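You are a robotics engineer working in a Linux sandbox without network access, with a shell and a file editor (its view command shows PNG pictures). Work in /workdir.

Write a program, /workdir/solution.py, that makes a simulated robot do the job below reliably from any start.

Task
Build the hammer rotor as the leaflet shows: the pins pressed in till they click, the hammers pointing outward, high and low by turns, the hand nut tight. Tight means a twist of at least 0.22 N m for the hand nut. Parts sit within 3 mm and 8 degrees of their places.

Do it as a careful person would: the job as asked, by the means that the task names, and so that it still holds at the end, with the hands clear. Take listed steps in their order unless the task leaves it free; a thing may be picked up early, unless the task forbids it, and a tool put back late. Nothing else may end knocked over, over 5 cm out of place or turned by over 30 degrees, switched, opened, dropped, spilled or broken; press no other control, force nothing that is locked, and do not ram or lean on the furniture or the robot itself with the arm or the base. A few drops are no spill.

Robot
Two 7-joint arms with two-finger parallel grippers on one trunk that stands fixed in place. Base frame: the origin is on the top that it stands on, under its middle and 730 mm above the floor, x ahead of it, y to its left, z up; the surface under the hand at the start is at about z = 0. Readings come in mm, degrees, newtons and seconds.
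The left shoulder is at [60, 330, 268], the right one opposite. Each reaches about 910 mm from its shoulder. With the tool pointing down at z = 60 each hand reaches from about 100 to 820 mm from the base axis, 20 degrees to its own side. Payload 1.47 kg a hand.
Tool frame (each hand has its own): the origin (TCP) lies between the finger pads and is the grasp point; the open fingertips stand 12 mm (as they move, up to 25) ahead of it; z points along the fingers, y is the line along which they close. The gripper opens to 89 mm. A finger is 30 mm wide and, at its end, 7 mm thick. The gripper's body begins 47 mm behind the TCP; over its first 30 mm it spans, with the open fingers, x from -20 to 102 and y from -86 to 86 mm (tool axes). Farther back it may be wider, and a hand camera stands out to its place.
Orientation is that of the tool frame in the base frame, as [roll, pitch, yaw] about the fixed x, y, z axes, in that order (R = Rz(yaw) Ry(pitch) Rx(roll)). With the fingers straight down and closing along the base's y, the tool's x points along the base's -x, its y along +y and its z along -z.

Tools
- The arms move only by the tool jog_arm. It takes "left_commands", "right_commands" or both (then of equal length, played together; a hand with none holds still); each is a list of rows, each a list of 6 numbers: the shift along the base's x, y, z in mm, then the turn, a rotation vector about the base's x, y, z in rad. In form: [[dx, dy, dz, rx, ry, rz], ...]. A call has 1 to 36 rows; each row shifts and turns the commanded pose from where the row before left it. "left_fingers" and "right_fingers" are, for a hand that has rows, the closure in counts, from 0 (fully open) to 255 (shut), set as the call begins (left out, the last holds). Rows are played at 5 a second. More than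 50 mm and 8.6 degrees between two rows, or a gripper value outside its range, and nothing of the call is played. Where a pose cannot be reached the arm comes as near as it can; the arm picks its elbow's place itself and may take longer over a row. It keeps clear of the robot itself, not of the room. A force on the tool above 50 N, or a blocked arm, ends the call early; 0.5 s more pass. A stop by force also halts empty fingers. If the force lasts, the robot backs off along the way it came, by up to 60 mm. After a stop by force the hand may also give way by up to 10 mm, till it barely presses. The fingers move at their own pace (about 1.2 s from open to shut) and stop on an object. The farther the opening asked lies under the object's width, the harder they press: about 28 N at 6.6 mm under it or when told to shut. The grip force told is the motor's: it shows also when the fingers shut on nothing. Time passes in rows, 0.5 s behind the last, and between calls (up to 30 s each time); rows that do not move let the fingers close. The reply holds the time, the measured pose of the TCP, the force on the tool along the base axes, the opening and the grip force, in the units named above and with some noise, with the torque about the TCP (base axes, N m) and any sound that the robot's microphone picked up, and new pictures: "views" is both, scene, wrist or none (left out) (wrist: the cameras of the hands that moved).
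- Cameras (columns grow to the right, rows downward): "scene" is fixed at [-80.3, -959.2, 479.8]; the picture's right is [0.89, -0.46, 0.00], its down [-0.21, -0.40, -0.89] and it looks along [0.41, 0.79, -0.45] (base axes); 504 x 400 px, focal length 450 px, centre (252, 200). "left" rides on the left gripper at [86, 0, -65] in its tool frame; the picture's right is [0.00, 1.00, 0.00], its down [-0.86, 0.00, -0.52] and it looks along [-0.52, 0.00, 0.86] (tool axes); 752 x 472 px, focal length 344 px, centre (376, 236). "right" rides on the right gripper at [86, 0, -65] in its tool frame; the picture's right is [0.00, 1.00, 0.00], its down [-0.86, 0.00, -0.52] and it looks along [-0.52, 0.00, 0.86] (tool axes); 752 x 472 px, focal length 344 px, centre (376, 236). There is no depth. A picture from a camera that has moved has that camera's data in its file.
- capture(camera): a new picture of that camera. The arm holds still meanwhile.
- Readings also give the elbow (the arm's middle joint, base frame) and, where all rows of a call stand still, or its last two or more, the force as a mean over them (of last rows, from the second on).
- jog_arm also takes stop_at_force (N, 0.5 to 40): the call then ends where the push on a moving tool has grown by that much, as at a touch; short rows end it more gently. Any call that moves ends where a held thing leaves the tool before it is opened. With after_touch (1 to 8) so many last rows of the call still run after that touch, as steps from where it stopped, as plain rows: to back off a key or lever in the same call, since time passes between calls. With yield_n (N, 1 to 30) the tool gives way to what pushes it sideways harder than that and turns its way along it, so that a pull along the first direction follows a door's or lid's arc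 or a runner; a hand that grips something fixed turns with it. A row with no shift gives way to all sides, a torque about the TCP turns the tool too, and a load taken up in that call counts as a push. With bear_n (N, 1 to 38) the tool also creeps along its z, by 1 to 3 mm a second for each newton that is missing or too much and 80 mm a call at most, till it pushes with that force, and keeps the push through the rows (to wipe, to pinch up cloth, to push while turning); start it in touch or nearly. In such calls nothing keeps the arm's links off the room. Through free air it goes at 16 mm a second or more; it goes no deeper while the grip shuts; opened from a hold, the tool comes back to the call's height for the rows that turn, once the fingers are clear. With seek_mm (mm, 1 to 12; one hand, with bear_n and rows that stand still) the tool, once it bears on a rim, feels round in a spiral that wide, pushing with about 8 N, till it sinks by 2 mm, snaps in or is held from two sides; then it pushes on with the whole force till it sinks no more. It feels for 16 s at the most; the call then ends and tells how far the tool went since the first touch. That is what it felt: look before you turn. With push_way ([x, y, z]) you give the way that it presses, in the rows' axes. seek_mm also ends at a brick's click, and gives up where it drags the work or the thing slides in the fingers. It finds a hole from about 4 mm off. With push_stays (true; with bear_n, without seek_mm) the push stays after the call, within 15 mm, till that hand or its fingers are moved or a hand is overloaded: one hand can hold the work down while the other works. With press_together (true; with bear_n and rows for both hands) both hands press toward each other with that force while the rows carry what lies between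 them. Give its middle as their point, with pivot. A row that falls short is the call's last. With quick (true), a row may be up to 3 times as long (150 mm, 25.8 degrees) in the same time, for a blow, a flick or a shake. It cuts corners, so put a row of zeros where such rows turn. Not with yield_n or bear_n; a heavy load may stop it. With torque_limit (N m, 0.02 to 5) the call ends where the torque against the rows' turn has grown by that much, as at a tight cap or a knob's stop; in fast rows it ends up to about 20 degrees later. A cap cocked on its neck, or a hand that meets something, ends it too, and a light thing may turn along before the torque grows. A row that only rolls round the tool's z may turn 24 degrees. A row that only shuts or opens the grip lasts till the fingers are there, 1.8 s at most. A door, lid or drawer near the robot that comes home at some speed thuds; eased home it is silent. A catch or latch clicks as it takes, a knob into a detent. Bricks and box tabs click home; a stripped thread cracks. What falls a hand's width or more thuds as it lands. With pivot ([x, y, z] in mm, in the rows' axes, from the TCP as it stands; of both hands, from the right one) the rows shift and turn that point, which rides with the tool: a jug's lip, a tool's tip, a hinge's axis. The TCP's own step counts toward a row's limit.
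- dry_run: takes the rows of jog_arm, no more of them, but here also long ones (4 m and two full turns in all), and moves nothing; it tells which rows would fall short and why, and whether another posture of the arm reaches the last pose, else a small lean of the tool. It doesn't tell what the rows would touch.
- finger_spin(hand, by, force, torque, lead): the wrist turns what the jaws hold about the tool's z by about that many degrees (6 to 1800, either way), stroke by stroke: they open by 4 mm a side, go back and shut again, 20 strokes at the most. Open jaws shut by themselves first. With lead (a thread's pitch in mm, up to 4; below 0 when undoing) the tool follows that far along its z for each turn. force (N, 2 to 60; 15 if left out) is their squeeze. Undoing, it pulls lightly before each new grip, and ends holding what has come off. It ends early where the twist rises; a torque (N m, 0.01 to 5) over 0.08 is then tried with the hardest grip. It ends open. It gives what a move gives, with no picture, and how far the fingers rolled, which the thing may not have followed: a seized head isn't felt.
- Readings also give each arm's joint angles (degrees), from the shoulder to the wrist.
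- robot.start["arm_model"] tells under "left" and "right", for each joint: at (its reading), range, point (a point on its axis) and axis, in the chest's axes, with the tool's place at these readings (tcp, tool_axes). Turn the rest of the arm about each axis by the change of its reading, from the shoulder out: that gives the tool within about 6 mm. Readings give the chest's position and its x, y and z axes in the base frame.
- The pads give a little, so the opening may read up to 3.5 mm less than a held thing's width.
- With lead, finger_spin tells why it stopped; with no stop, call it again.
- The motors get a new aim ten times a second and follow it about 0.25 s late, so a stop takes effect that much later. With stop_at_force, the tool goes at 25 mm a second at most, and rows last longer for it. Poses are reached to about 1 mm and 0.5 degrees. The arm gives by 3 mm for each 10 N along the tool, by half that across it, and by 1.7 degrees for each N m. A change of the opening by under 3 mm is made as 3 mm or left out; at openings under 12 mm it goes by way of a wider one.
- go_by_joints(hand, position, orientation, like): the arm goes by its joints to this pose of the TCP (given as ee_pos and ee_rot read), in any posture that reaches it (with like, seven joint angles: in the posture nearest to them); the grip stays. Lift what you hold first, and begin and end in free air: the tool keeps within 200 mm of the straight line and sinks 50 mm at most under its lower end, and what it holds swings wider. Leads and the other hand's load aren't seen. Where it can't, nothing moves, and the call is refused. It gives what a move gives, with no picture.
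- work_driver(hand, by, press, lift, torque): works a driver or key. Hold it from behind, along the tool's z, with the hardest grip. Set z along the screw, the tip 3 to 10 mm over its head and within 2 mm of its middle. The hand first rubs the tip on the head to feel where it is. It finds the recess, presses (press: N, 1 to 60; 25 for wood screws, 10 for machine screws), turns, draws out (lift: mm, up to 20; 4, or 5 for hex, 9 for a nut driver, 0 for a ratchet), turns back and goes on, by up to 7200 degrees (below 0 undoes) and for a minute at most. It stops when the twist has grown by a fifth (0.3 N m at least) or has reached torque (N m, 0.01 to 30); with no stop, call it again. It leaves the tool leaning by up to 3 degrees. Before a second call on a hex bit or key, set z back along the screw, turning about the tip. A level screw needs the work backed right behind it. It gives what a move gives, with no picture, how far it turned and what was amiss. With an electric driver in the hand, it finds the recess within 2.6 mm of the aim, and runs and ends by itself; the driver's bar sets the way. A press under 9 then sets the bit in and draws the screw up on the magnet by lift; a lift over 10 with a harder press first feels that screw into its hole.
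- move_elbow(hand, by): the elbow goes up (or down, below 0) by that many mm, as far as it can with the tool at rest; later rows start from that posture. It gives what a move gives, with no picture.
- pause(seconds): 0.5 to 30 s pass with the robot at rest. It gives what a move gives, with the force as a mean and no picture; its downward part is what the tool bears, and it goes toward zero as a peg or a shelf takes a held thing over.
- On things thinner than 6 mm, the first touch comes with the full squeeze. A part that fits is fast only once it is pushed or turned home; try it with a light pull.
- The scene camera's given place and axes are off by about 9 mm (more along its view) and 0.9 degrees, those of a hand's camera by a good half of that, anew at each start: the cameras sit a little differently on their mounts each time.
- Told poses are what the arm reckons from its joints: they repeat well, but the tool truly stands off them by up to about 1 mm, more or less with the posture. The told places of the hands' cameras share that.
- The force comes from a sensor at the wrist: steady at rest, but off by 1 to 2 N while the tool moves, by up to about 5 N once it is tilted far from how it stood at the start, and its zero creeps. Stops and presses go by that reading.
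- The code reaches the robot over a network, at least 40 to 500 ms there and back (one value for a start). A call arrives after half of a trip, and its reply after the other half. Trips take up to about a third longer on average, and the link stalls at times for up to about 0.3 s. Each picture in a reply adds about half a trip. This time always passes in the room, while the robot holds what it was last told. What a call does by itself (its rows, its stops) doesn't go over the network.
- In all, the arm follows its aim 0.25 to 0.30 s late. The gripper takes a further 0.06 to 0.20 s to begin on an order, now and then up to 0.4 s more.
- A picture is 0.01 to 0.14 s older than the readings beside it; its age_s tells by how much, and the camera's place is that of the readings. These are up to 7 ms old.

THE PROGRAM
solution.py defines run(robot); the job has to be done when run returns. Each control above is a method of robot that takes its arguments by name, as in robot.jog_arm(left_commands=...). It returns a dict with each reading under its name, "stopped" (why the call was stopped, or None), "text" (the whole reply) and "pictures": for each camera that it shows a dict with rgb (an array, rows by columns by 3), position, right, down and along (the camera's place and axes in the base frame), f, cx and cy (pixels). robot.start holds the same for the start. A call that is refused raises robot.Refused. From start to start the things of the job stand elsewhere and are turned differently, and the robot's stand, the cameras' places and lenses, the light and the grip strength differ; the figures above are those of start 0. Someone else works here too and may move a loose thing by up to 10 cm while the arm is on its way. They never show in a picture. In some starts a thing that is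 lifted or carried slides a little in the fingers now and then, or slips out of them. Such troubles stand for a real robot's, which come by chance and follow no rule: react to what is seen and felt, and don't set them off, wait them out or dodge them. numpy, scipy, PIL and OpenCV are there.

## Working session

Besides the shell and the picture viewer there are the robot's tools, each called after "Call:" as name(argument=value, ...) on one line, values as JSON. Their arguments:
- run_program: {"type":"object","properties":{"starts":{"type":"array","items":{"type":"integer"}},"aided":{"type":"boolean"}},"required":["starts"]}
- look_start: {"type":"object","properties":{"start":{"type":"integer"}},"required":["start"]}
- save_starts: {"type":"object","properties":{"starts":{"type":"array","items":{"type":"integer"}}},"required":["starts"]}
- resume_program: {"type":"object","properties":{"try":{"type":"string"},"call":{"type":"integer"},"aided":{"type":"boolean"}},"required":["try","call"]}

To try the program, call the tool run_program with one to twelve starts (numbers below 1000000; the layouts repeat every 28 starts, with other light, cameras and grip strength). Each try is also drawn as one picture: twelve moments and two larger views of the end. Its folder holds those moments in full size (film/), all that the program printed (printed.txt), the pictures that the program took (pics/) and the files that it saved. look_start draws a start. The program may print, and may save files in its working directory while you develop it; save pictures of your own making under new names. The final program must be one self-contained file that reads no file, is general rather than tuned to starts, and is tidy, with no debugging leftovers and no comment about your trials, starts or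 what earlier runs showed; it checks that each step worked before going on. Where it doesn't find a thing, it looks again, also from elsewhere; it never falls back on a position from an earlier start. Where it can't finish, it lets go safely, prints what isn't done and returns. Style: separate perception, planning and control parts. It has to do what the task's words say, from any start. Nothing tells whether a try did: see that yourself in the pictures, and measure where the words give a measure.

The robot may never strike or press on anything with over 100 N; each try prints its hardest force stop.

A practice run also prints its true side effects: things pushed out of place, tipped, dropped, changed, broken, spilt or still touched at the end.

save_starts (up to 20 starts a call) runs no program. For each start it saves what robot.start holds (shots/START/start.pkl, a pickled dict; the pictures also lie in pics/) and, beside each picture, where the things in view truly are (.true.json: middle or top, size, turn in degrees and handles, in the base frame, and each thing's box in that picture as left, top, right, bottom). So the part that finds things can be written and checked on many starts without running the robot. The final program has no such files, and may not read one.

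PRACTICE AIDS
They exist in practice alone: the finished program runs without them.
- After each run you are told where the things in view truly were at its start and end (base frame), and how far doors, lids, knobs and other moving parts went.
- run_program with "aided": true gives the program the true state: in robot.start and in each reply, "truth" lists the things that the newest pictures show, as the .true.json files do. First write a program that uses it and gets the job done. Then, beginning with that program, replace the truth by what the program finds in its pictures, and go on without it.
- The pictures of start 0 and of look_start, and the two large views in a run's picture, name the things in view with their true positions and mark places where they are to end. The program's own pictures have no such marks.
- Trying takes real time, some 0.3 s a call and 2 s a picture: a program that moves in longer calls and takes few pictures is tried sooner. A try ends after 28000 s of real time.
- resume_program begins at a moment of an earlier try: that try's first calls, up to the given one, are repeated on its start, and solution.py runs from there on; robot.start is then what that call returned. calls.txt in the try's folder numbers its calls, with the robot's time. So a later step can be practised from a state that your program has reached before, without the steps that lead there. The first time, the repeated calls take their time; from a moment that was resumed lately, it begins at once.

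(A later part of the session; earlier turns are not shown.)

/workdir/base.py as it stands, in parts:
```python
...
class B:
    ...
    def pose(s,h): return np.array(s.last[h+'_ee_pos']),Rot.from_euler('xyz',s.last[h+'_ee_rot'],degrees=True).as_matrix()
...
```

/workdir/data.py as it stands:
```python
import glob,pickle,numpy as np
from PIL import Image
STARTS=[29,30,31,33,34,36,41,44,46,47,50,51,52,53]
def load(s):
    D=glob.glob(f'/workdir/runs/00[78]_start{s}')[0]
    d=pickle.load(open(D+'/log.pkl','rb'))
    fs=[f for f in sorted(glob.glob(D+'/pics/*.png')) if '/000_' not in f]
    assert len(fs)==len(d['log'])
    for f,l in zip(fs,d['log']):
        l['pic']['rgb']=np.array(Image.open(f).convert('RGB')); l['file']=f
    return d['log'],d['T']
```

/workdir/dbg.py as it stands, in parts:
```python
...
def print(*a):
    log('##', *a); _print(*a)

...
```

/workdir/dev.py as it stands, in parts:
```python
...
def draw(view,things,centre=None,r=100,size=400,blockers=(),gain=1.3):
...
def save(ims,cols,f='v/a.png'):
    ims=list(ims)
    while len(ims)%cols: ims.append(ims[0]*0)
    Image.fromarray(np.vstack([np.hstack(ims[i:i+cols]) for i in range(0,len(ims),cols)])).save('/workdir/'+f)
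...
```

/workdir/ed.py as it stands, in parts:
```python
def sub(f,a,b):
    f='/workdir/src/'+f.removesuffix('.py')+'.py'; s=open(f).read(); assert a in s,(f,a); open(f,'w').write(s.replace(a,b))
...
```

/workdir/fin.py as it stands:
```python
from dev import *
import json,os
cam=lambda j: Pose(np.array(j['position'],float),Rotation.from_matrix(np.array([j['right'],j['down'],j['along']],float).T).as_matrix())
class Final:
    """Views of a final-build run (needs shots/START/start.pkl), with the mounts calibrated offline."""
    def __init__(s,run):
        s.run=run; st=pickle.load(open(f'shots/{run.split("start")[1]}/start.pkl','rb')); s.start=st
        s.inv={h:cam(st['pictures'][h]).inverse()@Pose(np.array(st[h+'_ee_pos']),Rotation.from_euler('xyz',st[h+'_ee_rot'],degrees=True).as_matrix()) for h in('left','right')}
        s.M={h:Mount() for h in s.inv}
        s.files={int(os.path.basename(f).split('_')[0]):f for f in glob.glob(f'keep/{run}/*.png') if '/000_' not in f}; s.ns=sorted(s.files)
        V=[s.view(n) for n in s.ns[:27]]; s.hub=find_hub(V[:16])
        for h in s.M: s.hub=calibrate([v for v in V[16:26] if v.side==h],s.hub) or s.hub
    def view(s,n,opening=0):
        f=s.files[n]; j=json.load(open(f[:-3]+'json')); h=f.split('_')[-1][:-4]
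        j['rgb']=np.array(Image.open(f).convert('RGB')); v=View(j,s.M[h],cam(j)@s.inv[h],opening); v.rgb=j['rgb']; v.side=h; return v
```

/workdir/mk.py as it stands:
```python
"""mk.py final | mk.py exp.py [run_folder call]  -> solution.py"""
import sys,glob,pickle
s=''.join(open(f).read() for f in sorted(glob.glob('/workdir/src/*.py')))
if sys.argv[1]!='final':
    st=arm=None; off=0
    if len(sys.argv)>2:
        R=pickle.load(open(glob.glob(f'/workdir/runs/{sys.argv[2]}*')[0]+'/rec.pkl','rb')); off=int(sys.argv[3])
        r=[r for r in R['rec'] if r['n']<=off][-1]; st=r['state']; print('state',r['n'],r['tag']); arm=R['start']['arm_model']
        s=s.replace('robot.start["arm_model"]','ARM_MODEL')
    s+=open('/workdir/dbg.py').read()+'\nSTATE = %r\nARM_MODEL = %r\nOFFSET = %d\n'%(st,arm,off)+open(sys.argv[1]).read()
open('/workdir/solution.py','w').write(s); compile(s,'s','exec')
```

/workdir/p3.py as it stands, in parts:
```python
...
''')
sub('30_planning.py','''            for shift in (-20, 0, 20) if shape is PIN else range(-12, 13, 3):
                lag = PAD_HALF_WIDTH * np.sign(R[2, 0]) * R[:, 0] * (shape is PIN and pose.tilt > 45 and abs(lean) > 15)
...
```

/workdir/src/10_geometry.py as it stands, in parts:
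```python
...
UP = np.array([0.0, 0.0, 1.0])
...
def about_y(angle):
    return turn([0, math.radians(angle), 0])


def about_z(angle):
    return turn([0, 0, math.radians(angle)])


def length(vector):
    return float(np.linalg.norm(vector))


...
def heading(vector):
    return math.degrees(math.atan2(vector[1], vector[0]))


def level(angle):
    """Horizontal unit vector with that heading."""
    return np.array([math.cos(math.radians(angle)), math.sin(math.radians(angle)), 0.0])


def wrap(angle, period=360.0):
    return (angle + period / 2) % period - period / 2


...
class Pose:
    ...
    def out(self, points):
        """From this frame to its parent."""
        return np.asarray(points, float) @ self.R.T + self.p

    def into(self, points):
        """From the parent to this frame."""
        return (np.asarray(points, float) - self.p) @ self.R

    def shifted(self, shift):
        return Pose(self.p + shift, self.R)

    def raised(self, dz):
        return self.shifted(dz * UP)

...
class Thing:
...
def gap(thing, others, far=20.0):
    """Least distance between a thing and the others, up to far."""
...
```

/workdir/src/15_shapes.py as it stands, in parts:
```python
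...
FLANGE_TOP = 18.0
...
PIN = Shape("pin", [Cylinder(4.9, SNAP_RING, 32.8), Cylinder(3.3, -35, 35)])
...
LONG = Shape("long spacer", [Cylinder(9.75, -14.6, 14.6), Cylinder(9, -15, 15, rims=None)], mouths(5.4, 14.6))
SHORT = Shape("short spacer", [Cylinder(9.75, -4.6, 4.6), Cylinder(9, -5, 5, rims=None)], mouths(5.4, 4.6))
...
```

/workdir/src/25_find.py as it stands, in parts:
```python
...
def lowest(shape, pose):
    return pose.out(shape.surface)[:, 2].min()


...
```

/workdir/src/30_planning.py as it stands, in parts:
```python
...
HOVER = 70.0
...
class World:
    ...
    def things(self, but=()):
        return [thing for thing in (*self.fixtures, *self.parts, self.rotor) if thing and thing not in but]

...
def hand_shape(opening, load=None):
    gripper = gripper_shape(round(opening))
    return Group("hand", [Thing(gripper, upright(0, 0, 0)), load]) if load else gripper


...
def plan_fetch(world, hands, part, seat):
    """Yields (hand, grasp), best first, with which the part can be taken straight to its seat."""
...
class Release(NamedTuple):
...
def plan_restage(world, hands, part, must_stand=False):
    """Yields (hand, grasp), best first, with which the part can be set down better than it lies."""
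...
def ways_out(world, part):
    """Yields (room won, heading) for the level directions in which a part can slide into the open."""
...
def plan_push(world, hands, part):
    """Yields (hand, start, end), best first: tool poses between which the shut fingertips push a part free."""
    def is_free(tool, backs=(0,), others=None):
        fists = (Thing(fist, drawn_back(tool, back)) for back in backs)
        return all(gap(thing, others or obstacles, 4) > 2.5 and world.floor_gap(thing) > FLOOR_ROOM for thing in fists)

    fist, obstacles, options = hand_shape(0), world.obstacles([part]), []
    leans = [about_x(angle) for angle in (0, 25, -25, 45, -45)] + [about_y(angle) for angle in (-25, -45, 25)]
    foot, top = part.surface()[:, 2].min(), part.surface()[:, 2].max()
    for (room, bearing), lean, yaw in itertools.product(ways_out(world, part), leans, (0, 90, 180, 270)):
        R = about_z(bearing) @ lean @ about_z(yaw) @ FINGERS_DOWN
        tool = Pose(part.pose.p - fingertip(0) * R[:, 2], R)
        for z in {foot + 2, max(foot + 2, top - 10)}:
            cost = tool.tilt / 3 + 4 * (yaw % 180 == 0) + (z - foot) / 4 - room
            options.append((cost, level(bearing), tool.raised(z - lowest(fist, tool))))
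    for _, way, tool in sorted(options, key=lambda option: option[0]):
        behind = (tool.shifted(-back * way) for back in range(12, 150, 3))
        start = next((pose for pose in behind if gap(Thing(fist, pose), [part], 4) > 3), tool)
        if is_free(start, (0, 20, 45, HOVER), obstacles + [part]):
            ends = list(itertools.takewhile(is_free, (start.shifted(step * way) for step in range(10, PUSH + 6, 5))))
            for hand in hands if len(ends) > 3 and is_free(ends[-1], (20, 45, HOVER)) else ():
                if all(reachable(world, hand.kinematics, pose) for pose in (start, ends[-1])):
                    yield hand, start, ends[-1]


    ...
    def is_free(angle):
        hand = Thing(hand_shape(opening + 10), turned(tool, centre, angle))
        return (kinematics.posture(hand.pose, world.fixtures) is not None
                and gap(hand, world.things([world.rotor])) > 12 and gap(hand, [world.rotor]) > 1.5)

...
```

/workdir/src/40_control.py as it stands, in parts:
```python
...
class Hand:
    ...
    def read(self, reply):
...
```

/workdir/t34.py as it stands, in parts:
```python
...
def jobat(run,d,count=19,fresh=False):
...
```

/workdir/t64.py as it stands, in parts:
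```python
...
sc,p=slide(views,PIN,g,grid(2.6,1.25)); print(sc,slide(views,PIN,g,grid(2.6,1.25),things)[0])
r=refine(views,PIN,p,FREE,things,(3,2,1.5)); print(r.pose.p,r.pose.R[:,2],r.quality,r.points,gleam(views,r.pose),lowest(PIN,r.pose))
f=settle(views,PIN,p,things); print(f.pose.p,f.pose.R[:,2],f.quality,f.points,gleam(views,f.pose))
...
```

```bash
cd /workdir && cat t64.py; cat dev.py; ls runs | tail -8; cat runs/041*/printed.txt | tail -40
```

```text
from fin import *
from t20 import plans
F=Final('037_start347'); job=Job(FakeRobot(F.start)); w=job.world
for h in job.hands: h.aim=h.pose=rest_pose(h.kinematics)
w.rotor=Thing(w.rotor_shape(),F.hub); job.lookout.read_table([F.view(n) for n in F.ns[:16]])
V=[F.view(n) for n in F.ns if n>189][:25]
for s in job.seats[:4]: print(job.lookout.is_seated(V[:3],s))
w.parts=[p for p in w.parts if p.shape is not PIN]
S=Survey(V[3:],*TABLE); things=w.things()
ax=unit(np.array([-0.47,0.73,0.5])); g=Pose(np.array([366.86,-82.81,36.65]),turn(swing(UP,ax))); views=S.views_of(g.p,things)
sc,p=slide(views,PIN,g,grid(2.6,1.25)); print(sc,slide(views,PIN,g,grid(2.6,1.25),things)[0])
r=refine(views,PIN,p,FREE,things,(3,2,1.5)); print(r.pose.p,r.pose.R[:,2],r.quality,r.points,gleam(views,r.pose),lowest(PIN,r.pose))
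f=settle(views,PIN,p,things); print(f.pose.p,f.pose.R[:,2],f.quality,f.points,gleam(views,f.pose))
P=[Thing(PIN,r.pose)]; w.parts+=P; print(plans(job,P), overlaps(P[0],things), len(list(itertools.islice(plan_push(w,job.hands,P[0]),3))))
save([draw(v,Q,w.rotor.pose.p+40*UP,80,300,blockers=[w.rotor]) for Q in (P,[Thing(PIN,f.pose)]) for v in views],5)
import glob,sys,time
from data import *
for f in sorted(glob.glob('/workdir/src/*.py')): exec(compile(open(f).read(),f,'exec'),globals())
np.set_printoptions(precision=2,suppress=True,linewidth=200)
def mkview(l,mounts):
    h=l['h']; r=l['read']
    return View(l['pic'],mounts[h],Pose(np.array(r[h+'_ee_pos']),Rotation.from_euler('xyz',r[h+'_ee_rot'],degrees=True).as_matrix()),r[h+'_grip_width'])
def draw(view,things,centre=None,r=100,size=400,blockers=(),gain=1.3):
    if centre is None: c=np.array([376,236]); w,h=376,236; k=size/752
    else: c=view.project(np.array(centre,float)).round(); w=h=r; k=size/(2*r)
    M=np.array([[k,0,-k*(c[0]-w)],[0,k,-k*(c[1]-h)]],float)
    im=cv2.warpAffine(np.clip(view.rgb*gain,0,255).astype('uint8'),M,(int(2*w*k),int(2*h*k)),flags=cv2.INTER_CUBIC)
    for t in things:
        _,px,_=view.outline(t.shape,t.pose,[b for b in blockers if b is not t])
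        for p in px@M[:,:2].T+M[:,2]: cv2.circle(im,tuple(np.round(p).astype(int).tolist()),1 if k>1.5 else 0,(0,255,0),-1)
    return im
def save(ims,cols,f='v/a.png'):
    ims=list(ims)
    while len(ims)%cols: ims.append(ims[0]*0)
    Image.fromarray(np.vstack([np.hstack(ims[i:i+cols]) for i in range(0,len(ims),cols)])).save('/workdir/'+f)
def loadcal(s):
    import os
    L,T=load(s); M={h:Mount() for h in('left','right')}
    for l in L: l['v']=mkview(l,M)
    f=f'/workdir/v/cal{s}.pkl'
    if os.path.exists(f):
        for h,(p,R,k) in pickle.load(open(f,'rb')).items(): M[h].error=Pose(p,R); M[h].known=k
    else:
        for h in M:
            ls=[l for l in L if l['tag']=='calib' and l['h']==h]
            t=[t for t in ls[-1]['truth'] if t['name']=='rotor hub'][0]
            ls=[l for l in ls if l['truth'][0]['centre']==t['centre']]
            g=upright(*t['centre'][:2],0,t['yaw'])
            ls+=[l for l in L if l['tag']=='survey' and l['h']==h and l['truth'][0]['centre']==t['centre'] and len(l['v'].outline(HUB,g)[0])>220 and hub_in_view(l['v'],g).quality>.6]
            t0=time.time(); p=calibrate([l['v'] for l in ls],upright(*t['centre'][:2],0,t['yaw']))
            if p is None: print(s,h,len(ls),M[h].error.p,np.degrees(rotvec_of(M[h].error.R)),None if p is None else (p.p[:2]-t['centre'][:2],round(wrap(p.yaw-t['yaw']),2),np.array([judge([l['v']],HUB,p).quality for l in ls])),round(time.time()-t0,1))
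        pickle.dump({h:(M[h].error.p,M[h].error.R,M[h].known) for h in M},open(f,'wb'))
    return L,T
SH={'hammer pin':PIN,'long spacer':LONG,'short spacer':SHORT,'mill hammer':HAMMER,'rotor disc':DISC,'rotor washer':WASHER,'hand nut':NUT,'rotor hub':HUB}
def world(s):
    N={v.name:v for v in globals().values() if isinstance(v,Shape)}
    return [Thing(N[n],Pose(p,R)) for n,p,R in pickle.load(open(f'/workdir/v/world{s}.pkl','rb'))]
def loadrun(prefix,which=None):
    D=sorted(glob.glob(f'/workdir/runs/{prefix}*'))[-1]
    R=pickle.load(open(D+'/rec.pkl','rb'))['rec']; V=[r for r in R if r['tag']=='view']
    fs=[f for f in sorted(glob.glob(D+'/pics/*.png') or glob.glob(D.replace('/runs/','/keep/')+'/*.png'),key=lambda f:int(f.split('/')[-1].split('_')[0])) if '/000_' not in f][-len(V):]
    N={v.name:v for v in globals().values() if isinstance(v,Shape)}
    P=lambda p,R: Pose(np.array(p),np.array(R)); t=lambda x: Thing(N[x[0]],P(*x[1:]))
    M={h:Mount() for h in('left','right')}
    for h in M: p,Rm,k,*_=R[-1]['state']['hands'][h]; M[h].error=P(p,Rm); M[h].known=k
    out={}
    for r,f in zip(V,fs):
        if which is not None and r['n'] not in which: continue
        r['pic']['rgb']=np.array(Image.open(f).convert('RGB')); v=View(r['pic'],M[r['side']],Pose(*r['tool']),r['opening']); d=r['state']
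        v.side=r['side']; v.file=f; v.rgb=r['pic']['rgb']; v.truth=r.get('truth'); v.parts=[t(x) for x in d['parts']]; v.fixtures=[t(x) for x in d['fixtures']]
        v.rotor=Thing(Group('rotor',[t(x) for x in d['members']]),P(*d['rotor'][1:])) if d['rotor'] else None
        l=d['hands'][v.side][4]; v.load=l and Thing(N[l[0]],v.tool@P(*l[1:])); v.things=[x for x in v.parts+v.fixtures[3:]+[v.rotor,v.load] if x]
        out[r['n']]=v
    return out
class FakeRobot:
    Refused=RuntimeError
    def __init__(s,start): s.start=start
def loadjob(prefix,call):
    """Job with the state that a run had at that call."""
    D=sorted(glob.glob(f'/workdir/runs/{prefix}*'))[-1]
    R=pickle.load(open(D+'/rec.pkl','rb')); r=[r for r in R['rec'] if r['n']<=call][-1]
    src=open('/workdir/dbg.py').read(); g=globals()
    g['_SHAPES']={v.name:v for v in list(g.values()) if isinstance(v,Shape)}
    exec(src[src.index('class _Bare'):src.index('_REC = []')],g)
    job=Job(FakeRobot(R['start'])); restore(job,r['state'])
    for h in job.hands: h.aim=h.pose=rest_pose(h.kinematics)
    return job
037_start343
037_start344
037_start345
037_start346
037_start347
039_start347
040_start347
041_start347
pin 4: a pin had to be pushed into the open
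pin 4: a pin had to be pushed into the open
pin 4: a pin had to be pushed into the open
pin 4: a pin had to be pushed into the open
pin 4: a pin had to be pushed into the open
pin 4: a pin had to be pushed into the open
pin 4: a pin had to be pushed into the open
pin 4: a pin had to be pushed into the open
Gave up at: pin 4
```

```bash
cd /workdir && cat > t65.py <<'E'
exec(open('t64.py').read().split("P=[Thing(PIN,r.pose)]")[0])
P=[Thing(PIN,f.pose)]; w.parts+=P
print('rotor',w.rotor.pose.p,w.rotor.pose.yaw, 'pin in rotor', w.rotor.pose.into(f.pose.p), w.rotor.pose.into(f.pose.out(35*UP)))
print([ (s.label,p.p) for s,p in w.mounted.items()])
print(list(ways_out(w,P[0])))
fist=hand_shape(0)
for hand,a,b in itertools.islice(plan_push(w,job.hands,P[0]),40):
    g=min(gap(Thing(fist,a.shifted(t*(b.p-a.p))),P,4) for t in np.linspace(0,1,12))
    print(hand.side,a.p,b.p,round(a.tilt),round(g,1))
save([draw(v,P,w.rotor.pose.p+40*UP,80,300,blockers=[w.rotor]) for v in views],5)
E
time python3 t65.py
```

```text
True
True
True
False
0.37750986397984515 0.4685952438498443
[366.87 -82.79  35.67] [-0.48  0.69  0.55] 0.5087581769205495 425 0.409089 13.880824103249978
[366.16 -81.9   37.08] [-0.48  0.68  0.55] 0.52046496 422 0.39594728
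rotor [340.62 -92.34   0.  ] 77.14784708797777 pin in rotor [ 15.85 -22.58  37.08] [35.45 -0.74 56.16]
[('pin 1', array([42.,  0., 41.])), ('pin 2', array([ 0., 42., 41.])), ('pin 3', array([-42.,   0.,  41.]))]
[(np.float64(40.69014418152464), 0), (np.float64(40.26803501883883), 15), (np.float64(37.89555885750473), 30), (np.float64(36.11843671125567), 45), (np.float64(9.442768758885032), 285), (np.float64(18.129159769806485), 300), (np.float64(26.714209009422383), 315), (np.float64(34.992861896891654), 330), (np.float64(40.69014418152464), 345)]
left [375.23 -62.81  77.33] [ 402.73 -110.45   77.33] 45 3.7
right [375.23 -62.81  89.99] [ 402.73 -110.45   89.99] 45 4
left [375.23 -62.81  89.99] [ 402.73 -110.45   89.99] 45 4
left [379.86 -65.81  77.33] [ 394.09 -118.94   77.33] 45 4
right [379.86 -65.81  89.99] [ 394.09 -118.94   89.99] 45 4
left [379.86 -65.81  89.99] [ 394.09 -118.94   89.99] 45 4
real	0m23.572s
user	0m22.786s
sys	0m1.110s
```

```bash
cd /workdir && cat > e30.py <<'E'
from ed import *
sub('30_planning.py','''            for hand in hands if len(ends) > 3 and is_free(ends[-1], (20, 45, HOVER)) else ():
''','''            meets_part = any(gap(Thing(fist, end), [part], 4) < 0 for end in ends[:-2])
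            for hand in hands if len(ends) > 3 and meets_part and is_free(ends[-1], (20, 45, HOVER)) else ():
''')
E
cat ed.py; PYTHONPATH=. python3 e30.py; python3 t65.py | tail -3; grep -l plan_push t*.py p*.py
```

```text
def sub(f,a,b):
    f='/workdir/src/'+f.removesuffix('.py')+'.py'; s=open(f).read(); assert a in s,(f,a); open(f,'w').write(s.replace(a,b))
def between(f,a,b,new):
    f='/workdir/src/'+f.removesuffix('.py')+'.py'; s=open(f).read(); i=s.index(a); j=s.index(b,i+1) if b else len(s); open(f,'w').write(s[:i]+new+s[j:])
rotor [340.62 -92.34   0.  ] 77.14784708797777 pin in rotor [ 15.85 -22.58  37.08] [35.45 -0.74 56.16]
[('pin 1', array([42.,  0., 41.])), ('pin 2', array([ 0., 42., 41.])), ('pin 3', array([-42.,   0.,  41.]))]
[(np.float64(40.69014418152464), 0), (np.float64(40.26803501883883), 15), (np.float64(37.89555885750473), 30), (np.float64(36.11843671125567), 45), (np.float64(9.442768758885032), 285), (np.float64(18.129159769806485), 300), (np.float64(26.714209009422383), 315), (np.float64(34.992861896891654), 330), (np.float64(40.69014418152464), 345)]
t37.py
t51.py
t64.py
t65.py
p4.py
```

```bash
cd /workdir && cat t37.py; echo ------; cat t51.py; echo ------; cat p4.py; grep -n "^PUSH\|^HOVER\|^FLOOR_ROOM" src/*
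```

```text
from t34 import *
import random
rnd=random.Random(int(sys.argv[1]))
job=jobat('025_start199',489); w=job.world
w.parts=[p for p in w.parts if length(p.pose.p-w.rotor.pose.p)>150]
n=0
while n<int(sys.argv[2]):
    sh=rnd.choice([LONG,SHORT]); r=rnd.uniform(25,95); b=rnd.uniform(0,360)
    R=about_z(rnd.uniform(0,360))@about_y(rnd.choice([0,90,90]))
    z=FLANGE_TOP*(r<53); pose=Pose(w.rotor.pose.out(r*level(b)),R)
    if sh is LONG and 58<r<68 and rnd.random()<.6: pose=Pose(pose.p,w.rotor.pose.R@about_z(b)@about_y(-43))
    pose=pose.raised(z-lowest(sh,pose)); p=Thing(sh,pose)
    if gap(p,w.things())<-.5: continue
    n+=1; w.parts.append(p); t=time.time()
    seat=[s for s in job.seats if s.shape is sh and s not in w.mounted][0]
    k='D' if next(plan_fetch(w,job.hands,p,seat),None) else 'R' if next(plan_restage(w,job.hands,p),None) else None
    if not k:
        q=next(plan_push(w,job.hands,p),None)
        k=q and 'PUSH %d by %d lean %d'%(heading(q[2].p-q[1].p)-w.rotor.pose.yaw,length(q[2].p-q[1].p),q[1].tilt)
    print(sh.name[:5],'r%d b%d (%d) T%d'%(r,b,wrap(b,180),pose.tilt),k,'%.0fs'%(time.time()-t),flush=True); w.parts.pop()
------
from t49 import *
def chain(job,p,seat):
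    w=job.world; out=[]
    for k in range(4):
        t=time.time(); r=next(plan_fetch(w,job.hands,p,seat),None)
        if r: return out+['fetch %s lean%d'%(r[0].side,r[1].tool.tilt)]
        r=next(plan_restage(w,job.hands,p),None)
        if not r: return out+['NONE push:%s'%bool(next(plan_push(w,job.hands,p),None))]
        h,g=r; w.parts.remove(p); load=Thing(p.shape,g.inhand)
        h.load,h.load_width,h.aim=load,g.width,g.tool.raised(LIFT); tool=next(plan_set_down(w,job.hands,h,seat)); h.load=None
        pose=squared(side_up(p.shape,tool@load.pose)); pose=pose.raised(support_heights(pose.p,w.fixtures)-lowest(p.shape,pose))
        p=Thing(p.shape,pose); w.parts.append(p); out.append('%s lean%d->%s T%d h%d'%(h.side[0],g.tool.tilt,pose.p[:2].round().astype(int).tolist(),pose.tilt,heading(pose.R[:,2]))+" %.0fs"%(time.time()-t))
    return out+['LOOP']
if __name__=='__main__':
  for x,y,hd in [(460,-147,30),(481,-209,15),(500,-300,0),(520,-400,-20),(460,-147,120),(600,100,0),(150,-150,0),(150,-150,180),(600,300,60)]:
    job=jobat('034',139); w=job.world; p=w.loose(PIN)[0]; p.pose=Pose(np.array([x,y,4.9]),about_z(hd)@about_y(90))
    print(x,y,hd,chain(job,p,job.seats[3]))
------
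from ed import *
sub('30_planning.py','LIFT = 30.0\n','LIFT = 30.0\nPUSH = 50\n')
sub('30_planning.py','''def plan_swing(''','''def ways_out(world, part):
    """Yields (room won, heading) for the level directions in which a part can slide into the open."""
    obstacles = world.obstacles([part])
    before = gap(part, obstacles, 40)
    for bearing in range(0, 360, 15):
        poses = [part.pose.shifted(share * PUSH * level(bearing)) for share in (0.2, 0.4, 0.7, 1)]
        rooms = [gap(Thing(part.shape, pose), obstacles, 40) for pose in poses]
        if (min(rooms) > min(before, 2) - 1.5 and rooms[-1] > min(before + 5, 35)
                and all(gap(Thing(part.shape, pose.raised(4)), world.floors()) > -2.5 for pose in poses)
                and (support_heights(poses[-1].p, world.fixtures) > 0 or world.table.bears(poses[-1].p))):
            yield rooms[-1] - before, bearing


def plan_push(world, hands, part):
    """Yields (hand, start, end), best first: tool poses between which the shut fingertips push a part free."""
    def is_free(tool, backs=(0,), others=None):
        fists = (Thing(fist, tool @ upright(0, 0, -back)) for back in backs)
        return all(gap(thing, others or obstacles, 4) > 2.5 and world.floor_gap(thing) > FLOOR_ROOM for thing in fists)

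    fist, obstacles, options = hand_shape(0), world.obstacles([part]), []
    leans = [about_x(angle) for angle in (0, 25, -25, 45, -45)] + [about_y(angle) for angle in (-25, -45, 25)]
    foot, top = part.surface()[:, 2].min(), part.surface()[:, 2].max()
    for (room, bearing), lean, yaw in itertools.product(ways_out(world, part), leans, (0, 90, 180, 270)):
        R = about_z(bearing) @ lean @ about_z(yaw) @ FINGERS_DOWN
        tool = Pose(part.pose.p - fingertip(0) * R[:, 2], R)
        for z in {foot + 2, max(foot + 2, top - 10)}:
            cost = tool.tilt / 3 + 4 * (yaw % 180 == 0) + (z - foot) / 4 - room
            options.append((cost, level(bearing), tool.raised(z - lowest(fist, tool))))
    for _, way, tool in sorted(options, key=lambda option: option[0]):
        behind = (tool.shifted(-back * way) for back in range(12, 150, 3))
        start = next((pose for pose in behind if gap(Thing(fist, pose), [part], 4) > 3), tool)
        if is_free(start, (0, 20, 45, HOVER), obstacles + [part]):
            ends = list(itertools.takewhile(is_free, (start.shifted(step * way) for step in range(20, PUSH + 6, 5))))
            for hand in hands if ends and is_free(ends[-1], (20, 45, HOVER)) else ():
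                if not world.has_failed(hand, start) and all(
                        reachable(world, hand.kinematics, Grasp(pose, part.pose, 0)) for pose in (start, ends[-1])):
                    yield hand, start, ends[-1]


def plan_swing(''')
sub('50_job.py','''        world.failed_grasps.clear()
        world.doubts += [part.pose.p for part in parts]
''','''        world.failed_grasps.clear()
        world.doubts += [part.pose.p for part in parts]
        if any(map(self.push_free, parts)):
            raise Mishap("it had to be pushed into the open")
''')
sub('50_job.py','''    def go_to_part(self, seat):''','''    def push_free(self, part):
        """Pushes a part that cannot be taken as it lies with the shut fingertips; False if no hand can."""
        for hand, start, end in itertools.islice(plan_push(self.world, self.hands, part), 8):
            if self.crew.go(hand, start @ upright(0, 0, -HOVER), 0, [start, end]):
                if not hand.feel_to(start, 5):
                    hand.feel_to(end, 5, 12)
                hand.move(hand.aim @ upright(0, 0, -HOVER))
                return True
        return False

    def go_to_part(self, seat):''')
between('50_job.py','''        views = self.lookout.look_round(hand, place)''','''    def persist''','''        views = self.lookout.look_round(hand, place)
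        if (seat not in self.world.mounted and length((place - self.world.rotor.pose.out(seat.pose.p))[:2]) < 30
                and self.lookout.rotor_is_there(views) and self.lookout.is_seated(views, seat, CLEARLY_SEEN)):
            return
        with suppress(Mishap):
            views += self.lookout.look_for_rotor(hand)
        self.lookout.take_stock(views + self.lookout.survey())

''')
src/30_planning.py:8:HOVER = 70.0
src/30_planning.py:10:PUSH = 50
src/30_planning.py:237:FLOOR_ROOM = 1.2
```

```bash
cd /workdir && nproc; for i in 1 2 3; do (timeout 500 python3 t37.py $i 25 > /tmp/new$i.txt 2>&1 &) ; done; sleep 5; mkdir -p /tmp/old && sed 's#/workdir/src/#/workdir/src_bak11/#' dev.py > /tmp/old/dev.py; sleep 200; cat /tmp/new?.txt | grep -v " D \| R "; wc -l /tmp/new?.txt
```

```text
2
short r27 b9 (9) T90 None 18s
long  r46 b211 (31) T90 None 23s
short r66 b12 (12) T90 None 11s
short r31 b238 (58) T0 None 95s
long  r51 b308 (-51) T90 None 22s
short r50 b309 (-50) T90 None 23s
short r70 b89 (89) T90 None 14s
short r71 b163 (-16) T90 PUSH -147 by 24 lean 45 12s
short r37 b242 (62) T0 None 95s
short r74 b331 (-28) T90 None 11s
short r65 b325 (-34) T0 None 9s
long  r74 b76 (76) T90 None 16s
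short r44 b22 (22) T90 None 18s
long  r73 b352 (-7) T90 PUSH 92 by 24 lean 25 16s
short r67 b100 (-79) T90 None 11s
  14 /tmp/new1.txt
  10 /tmp/new2.txt
  18 /tmp/new3.txt
  42 total
```

```bash
cd /workdir && pkill -f t37.py; cat > t66.py <<'E'
from t34 import *
import random
new_push=plan_push
s=open('src_bak11/30_planning.py').read(); import dev
exec(s[s.index('def plan_push'):s.index('def plan_swing')].replace('def plan_push','def old_push'),dev.__dict__); old_push=dev.old_push
rnd=random.Random(int(sys.argv[1]))
job=jobat('025_start199',489); w=job.world
w.parts=[p for p in w.parts if length(p.pose.p-w.rotor.pose.p)>150]
print([s.label for s in w.mounted])
n=0; fist=hand_shape(0)
while n<int(sys.argv[2]):
    sh=rnd.choice([LONG,SHORT]); r=rnd.uniform(45,95); b=rnd.uniform(0,360)
    R=about_z(rnd.uniform(0,360))@about_y(rnd.choice([0,90,90]))
    z=FLANGE_TOP*(r<53); pose=Pose(w.rotor.pose.out(r*level(b)),R)
    if sh is LONG and 58<r<68 and rnd.random()<.6: pose=Pose(pose.p,w.rotor.pose.R@about_z(b)@about_y(-43))
    pose=pose.raised(z-lowest(sh,pose)); p=Thing(sh,pose)
    if gap(p,w.things())<-.5: continue
    n+=1; w.parts.append(p); t=time.time()
    seat=[s for s in job.seats if s.shape is sh and s not in w.mounted][0]
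    k='D' if next(plan_fetch(w,job.hands,p,seat),None) else 'R' if next(plan_restage(w,job.hands,p),None) else None
    if not k:
        k=[]
        for f in (old_push,new_push):
            q=next(f(w,job.hands,p),None)
            k.append(q and 'PUSH %d by %d lean %d gap %.1f'%(heading(q[2].p-q[1].p)-w.rotor.pose.yaw,length(q[2].p-q[1].p),q[1].tilt,min(gap(Thing(fist,q[1].shifted(t*(q[2].p-q[1].p))),[p],4) for t in np.linspace(0,1,12))))
            if not q: break
        print(sh.name[:5],'r%d b%d (%d) T%d'%(r,b,wrap(b,180),pose.tilt),k,'%.0fs'%(time.time()-t),flush=True)
    w.parts.pop()
E
for i in 1 2; do timeout 400 python3 t66.py $i 45 > /tmp/new$i.txt 2>&1 & done; wait; cat /tmp/new[12].txt
```

```text
['pin 1', 'pin 2', 'pin 3', 'pin 4', 'lower spacer 2', 'lower spacer 4', 'lower spacer 1', 'lower spacer 3', 'hammer 2', 'hammer 4', 'hammer 1', 'hammer 3', 'upper spacer 2']
long  r73 b288 (-71) T0 ['PUSH -87 by 54 lean 45 gap -3.8', 'PUSH -87 by 54 lean 45 gap -3.8'] 35s
long  r79 b95 (-84) T90 [None] 14s
short r51 b119 (-60) T90 [None] 19s
short r72 b253 (73) T90 [None] 10s
short r69 b10 (10) T90 [None] 9s
short r69 b128 (-51) T90 ['PUSH -177 by 54 lean 45 gap 4.0', None] 8s
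short r67 b10 (10) T0 [None] 8s
short r77 b106 (-73) T90 ['PUSH 92 by 55 lean 45 gap 4.0', 'PUSH 2 by 24 lean 25 gap -4.2'] 19s
short r50 b112 (-67) T0 [None] 69s
short r72 b79 (79) T90 [None] 12s
long  r74 b78 (78) T90 ['PUSH -207 by 24 lean 45 gap -8.5', 'PUSH -207 by 24 lean 45 gap -8.5'] 20s
short r45 b220 (40) T90 [None] 15s
long  r73 b342 (-17) T90 ['PUSH 62 by 24 lean 25 gap -5.5', 'PUSH 62 by 24 lean 25 gap -5.5'] 14s
short r67 b112 (-67) T90 ['PUSH 92 by 55 lean 45 gap 4.0', None] 9s
['pin 1', 'pin 2', 'pin 3', 'pin 4', 'lower spacer 2', 'lower spacer 4', 'lower spacer 1', 'lower spacer 3', 'hammer 2', 'hammer 4', 'hammer 1', 'hammer 3', 'upper spacer 2']
long  r49 b129 (-50) T90 [None] 17s
short r72 b160 (-19) T0 ['PUSH -177 by 54 lean 45 gap 4.0', 'PUSH -132 by 30 lean 45 gap -3.1'] 15s
long  r73 b85 (85) T90 [None] 12s
short r69 b79 (79) T90 [None] 11s
long  r68 b81 (81) T90 [None] 9s
short r69 b118 (-61) T90 ['PUSH -147 by 54 lean 45 gap 4.0', None] 10s
long  r76 b288 (-71) T90 ['PUSH -87 by 54 lean 45 gap 2.4', 'PUSH -132 by 25 lean 25 gap -4.2'] 15s
short r67 b192 (12) T90 [None] 10s
short r77 b345 (-14) T0 ['PUSH 77 by 30 lean 45 gap -5.4', 'PUSH 77 by 30 lean 45 gap -5.4'] 25s
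long  r74 b294 (-65) T90 ['PUSH -87 by 54 lean 45 gap 2.4', None] 13s
short r66 b188 (8) T90 [None] 10s
short r63 b197 (17) T90 [None] 7s
short r68 b256 (76) T90 [None] 9s
```

```bash
cd /workdir && python3 mk.py final && python3 lint.py; rm -rf src_bak11; cp -r src src_bak11; cp solution.py solution_042.txt; grep -n "open(\|pickle\|truth\|import " solution.py
```

```text
undefined set()
unused []
long [] blank3 0 lines 2645
7:import itertools
8:import math
9:from contextlib import suppress
10:from dataclasses import dataclass, replace
11:from functools import cache, cached_property
12:from typing import NamedTuple
14:import cv2
15:import numpy as np
16:from scipy.spatial.transform import Rotation
```

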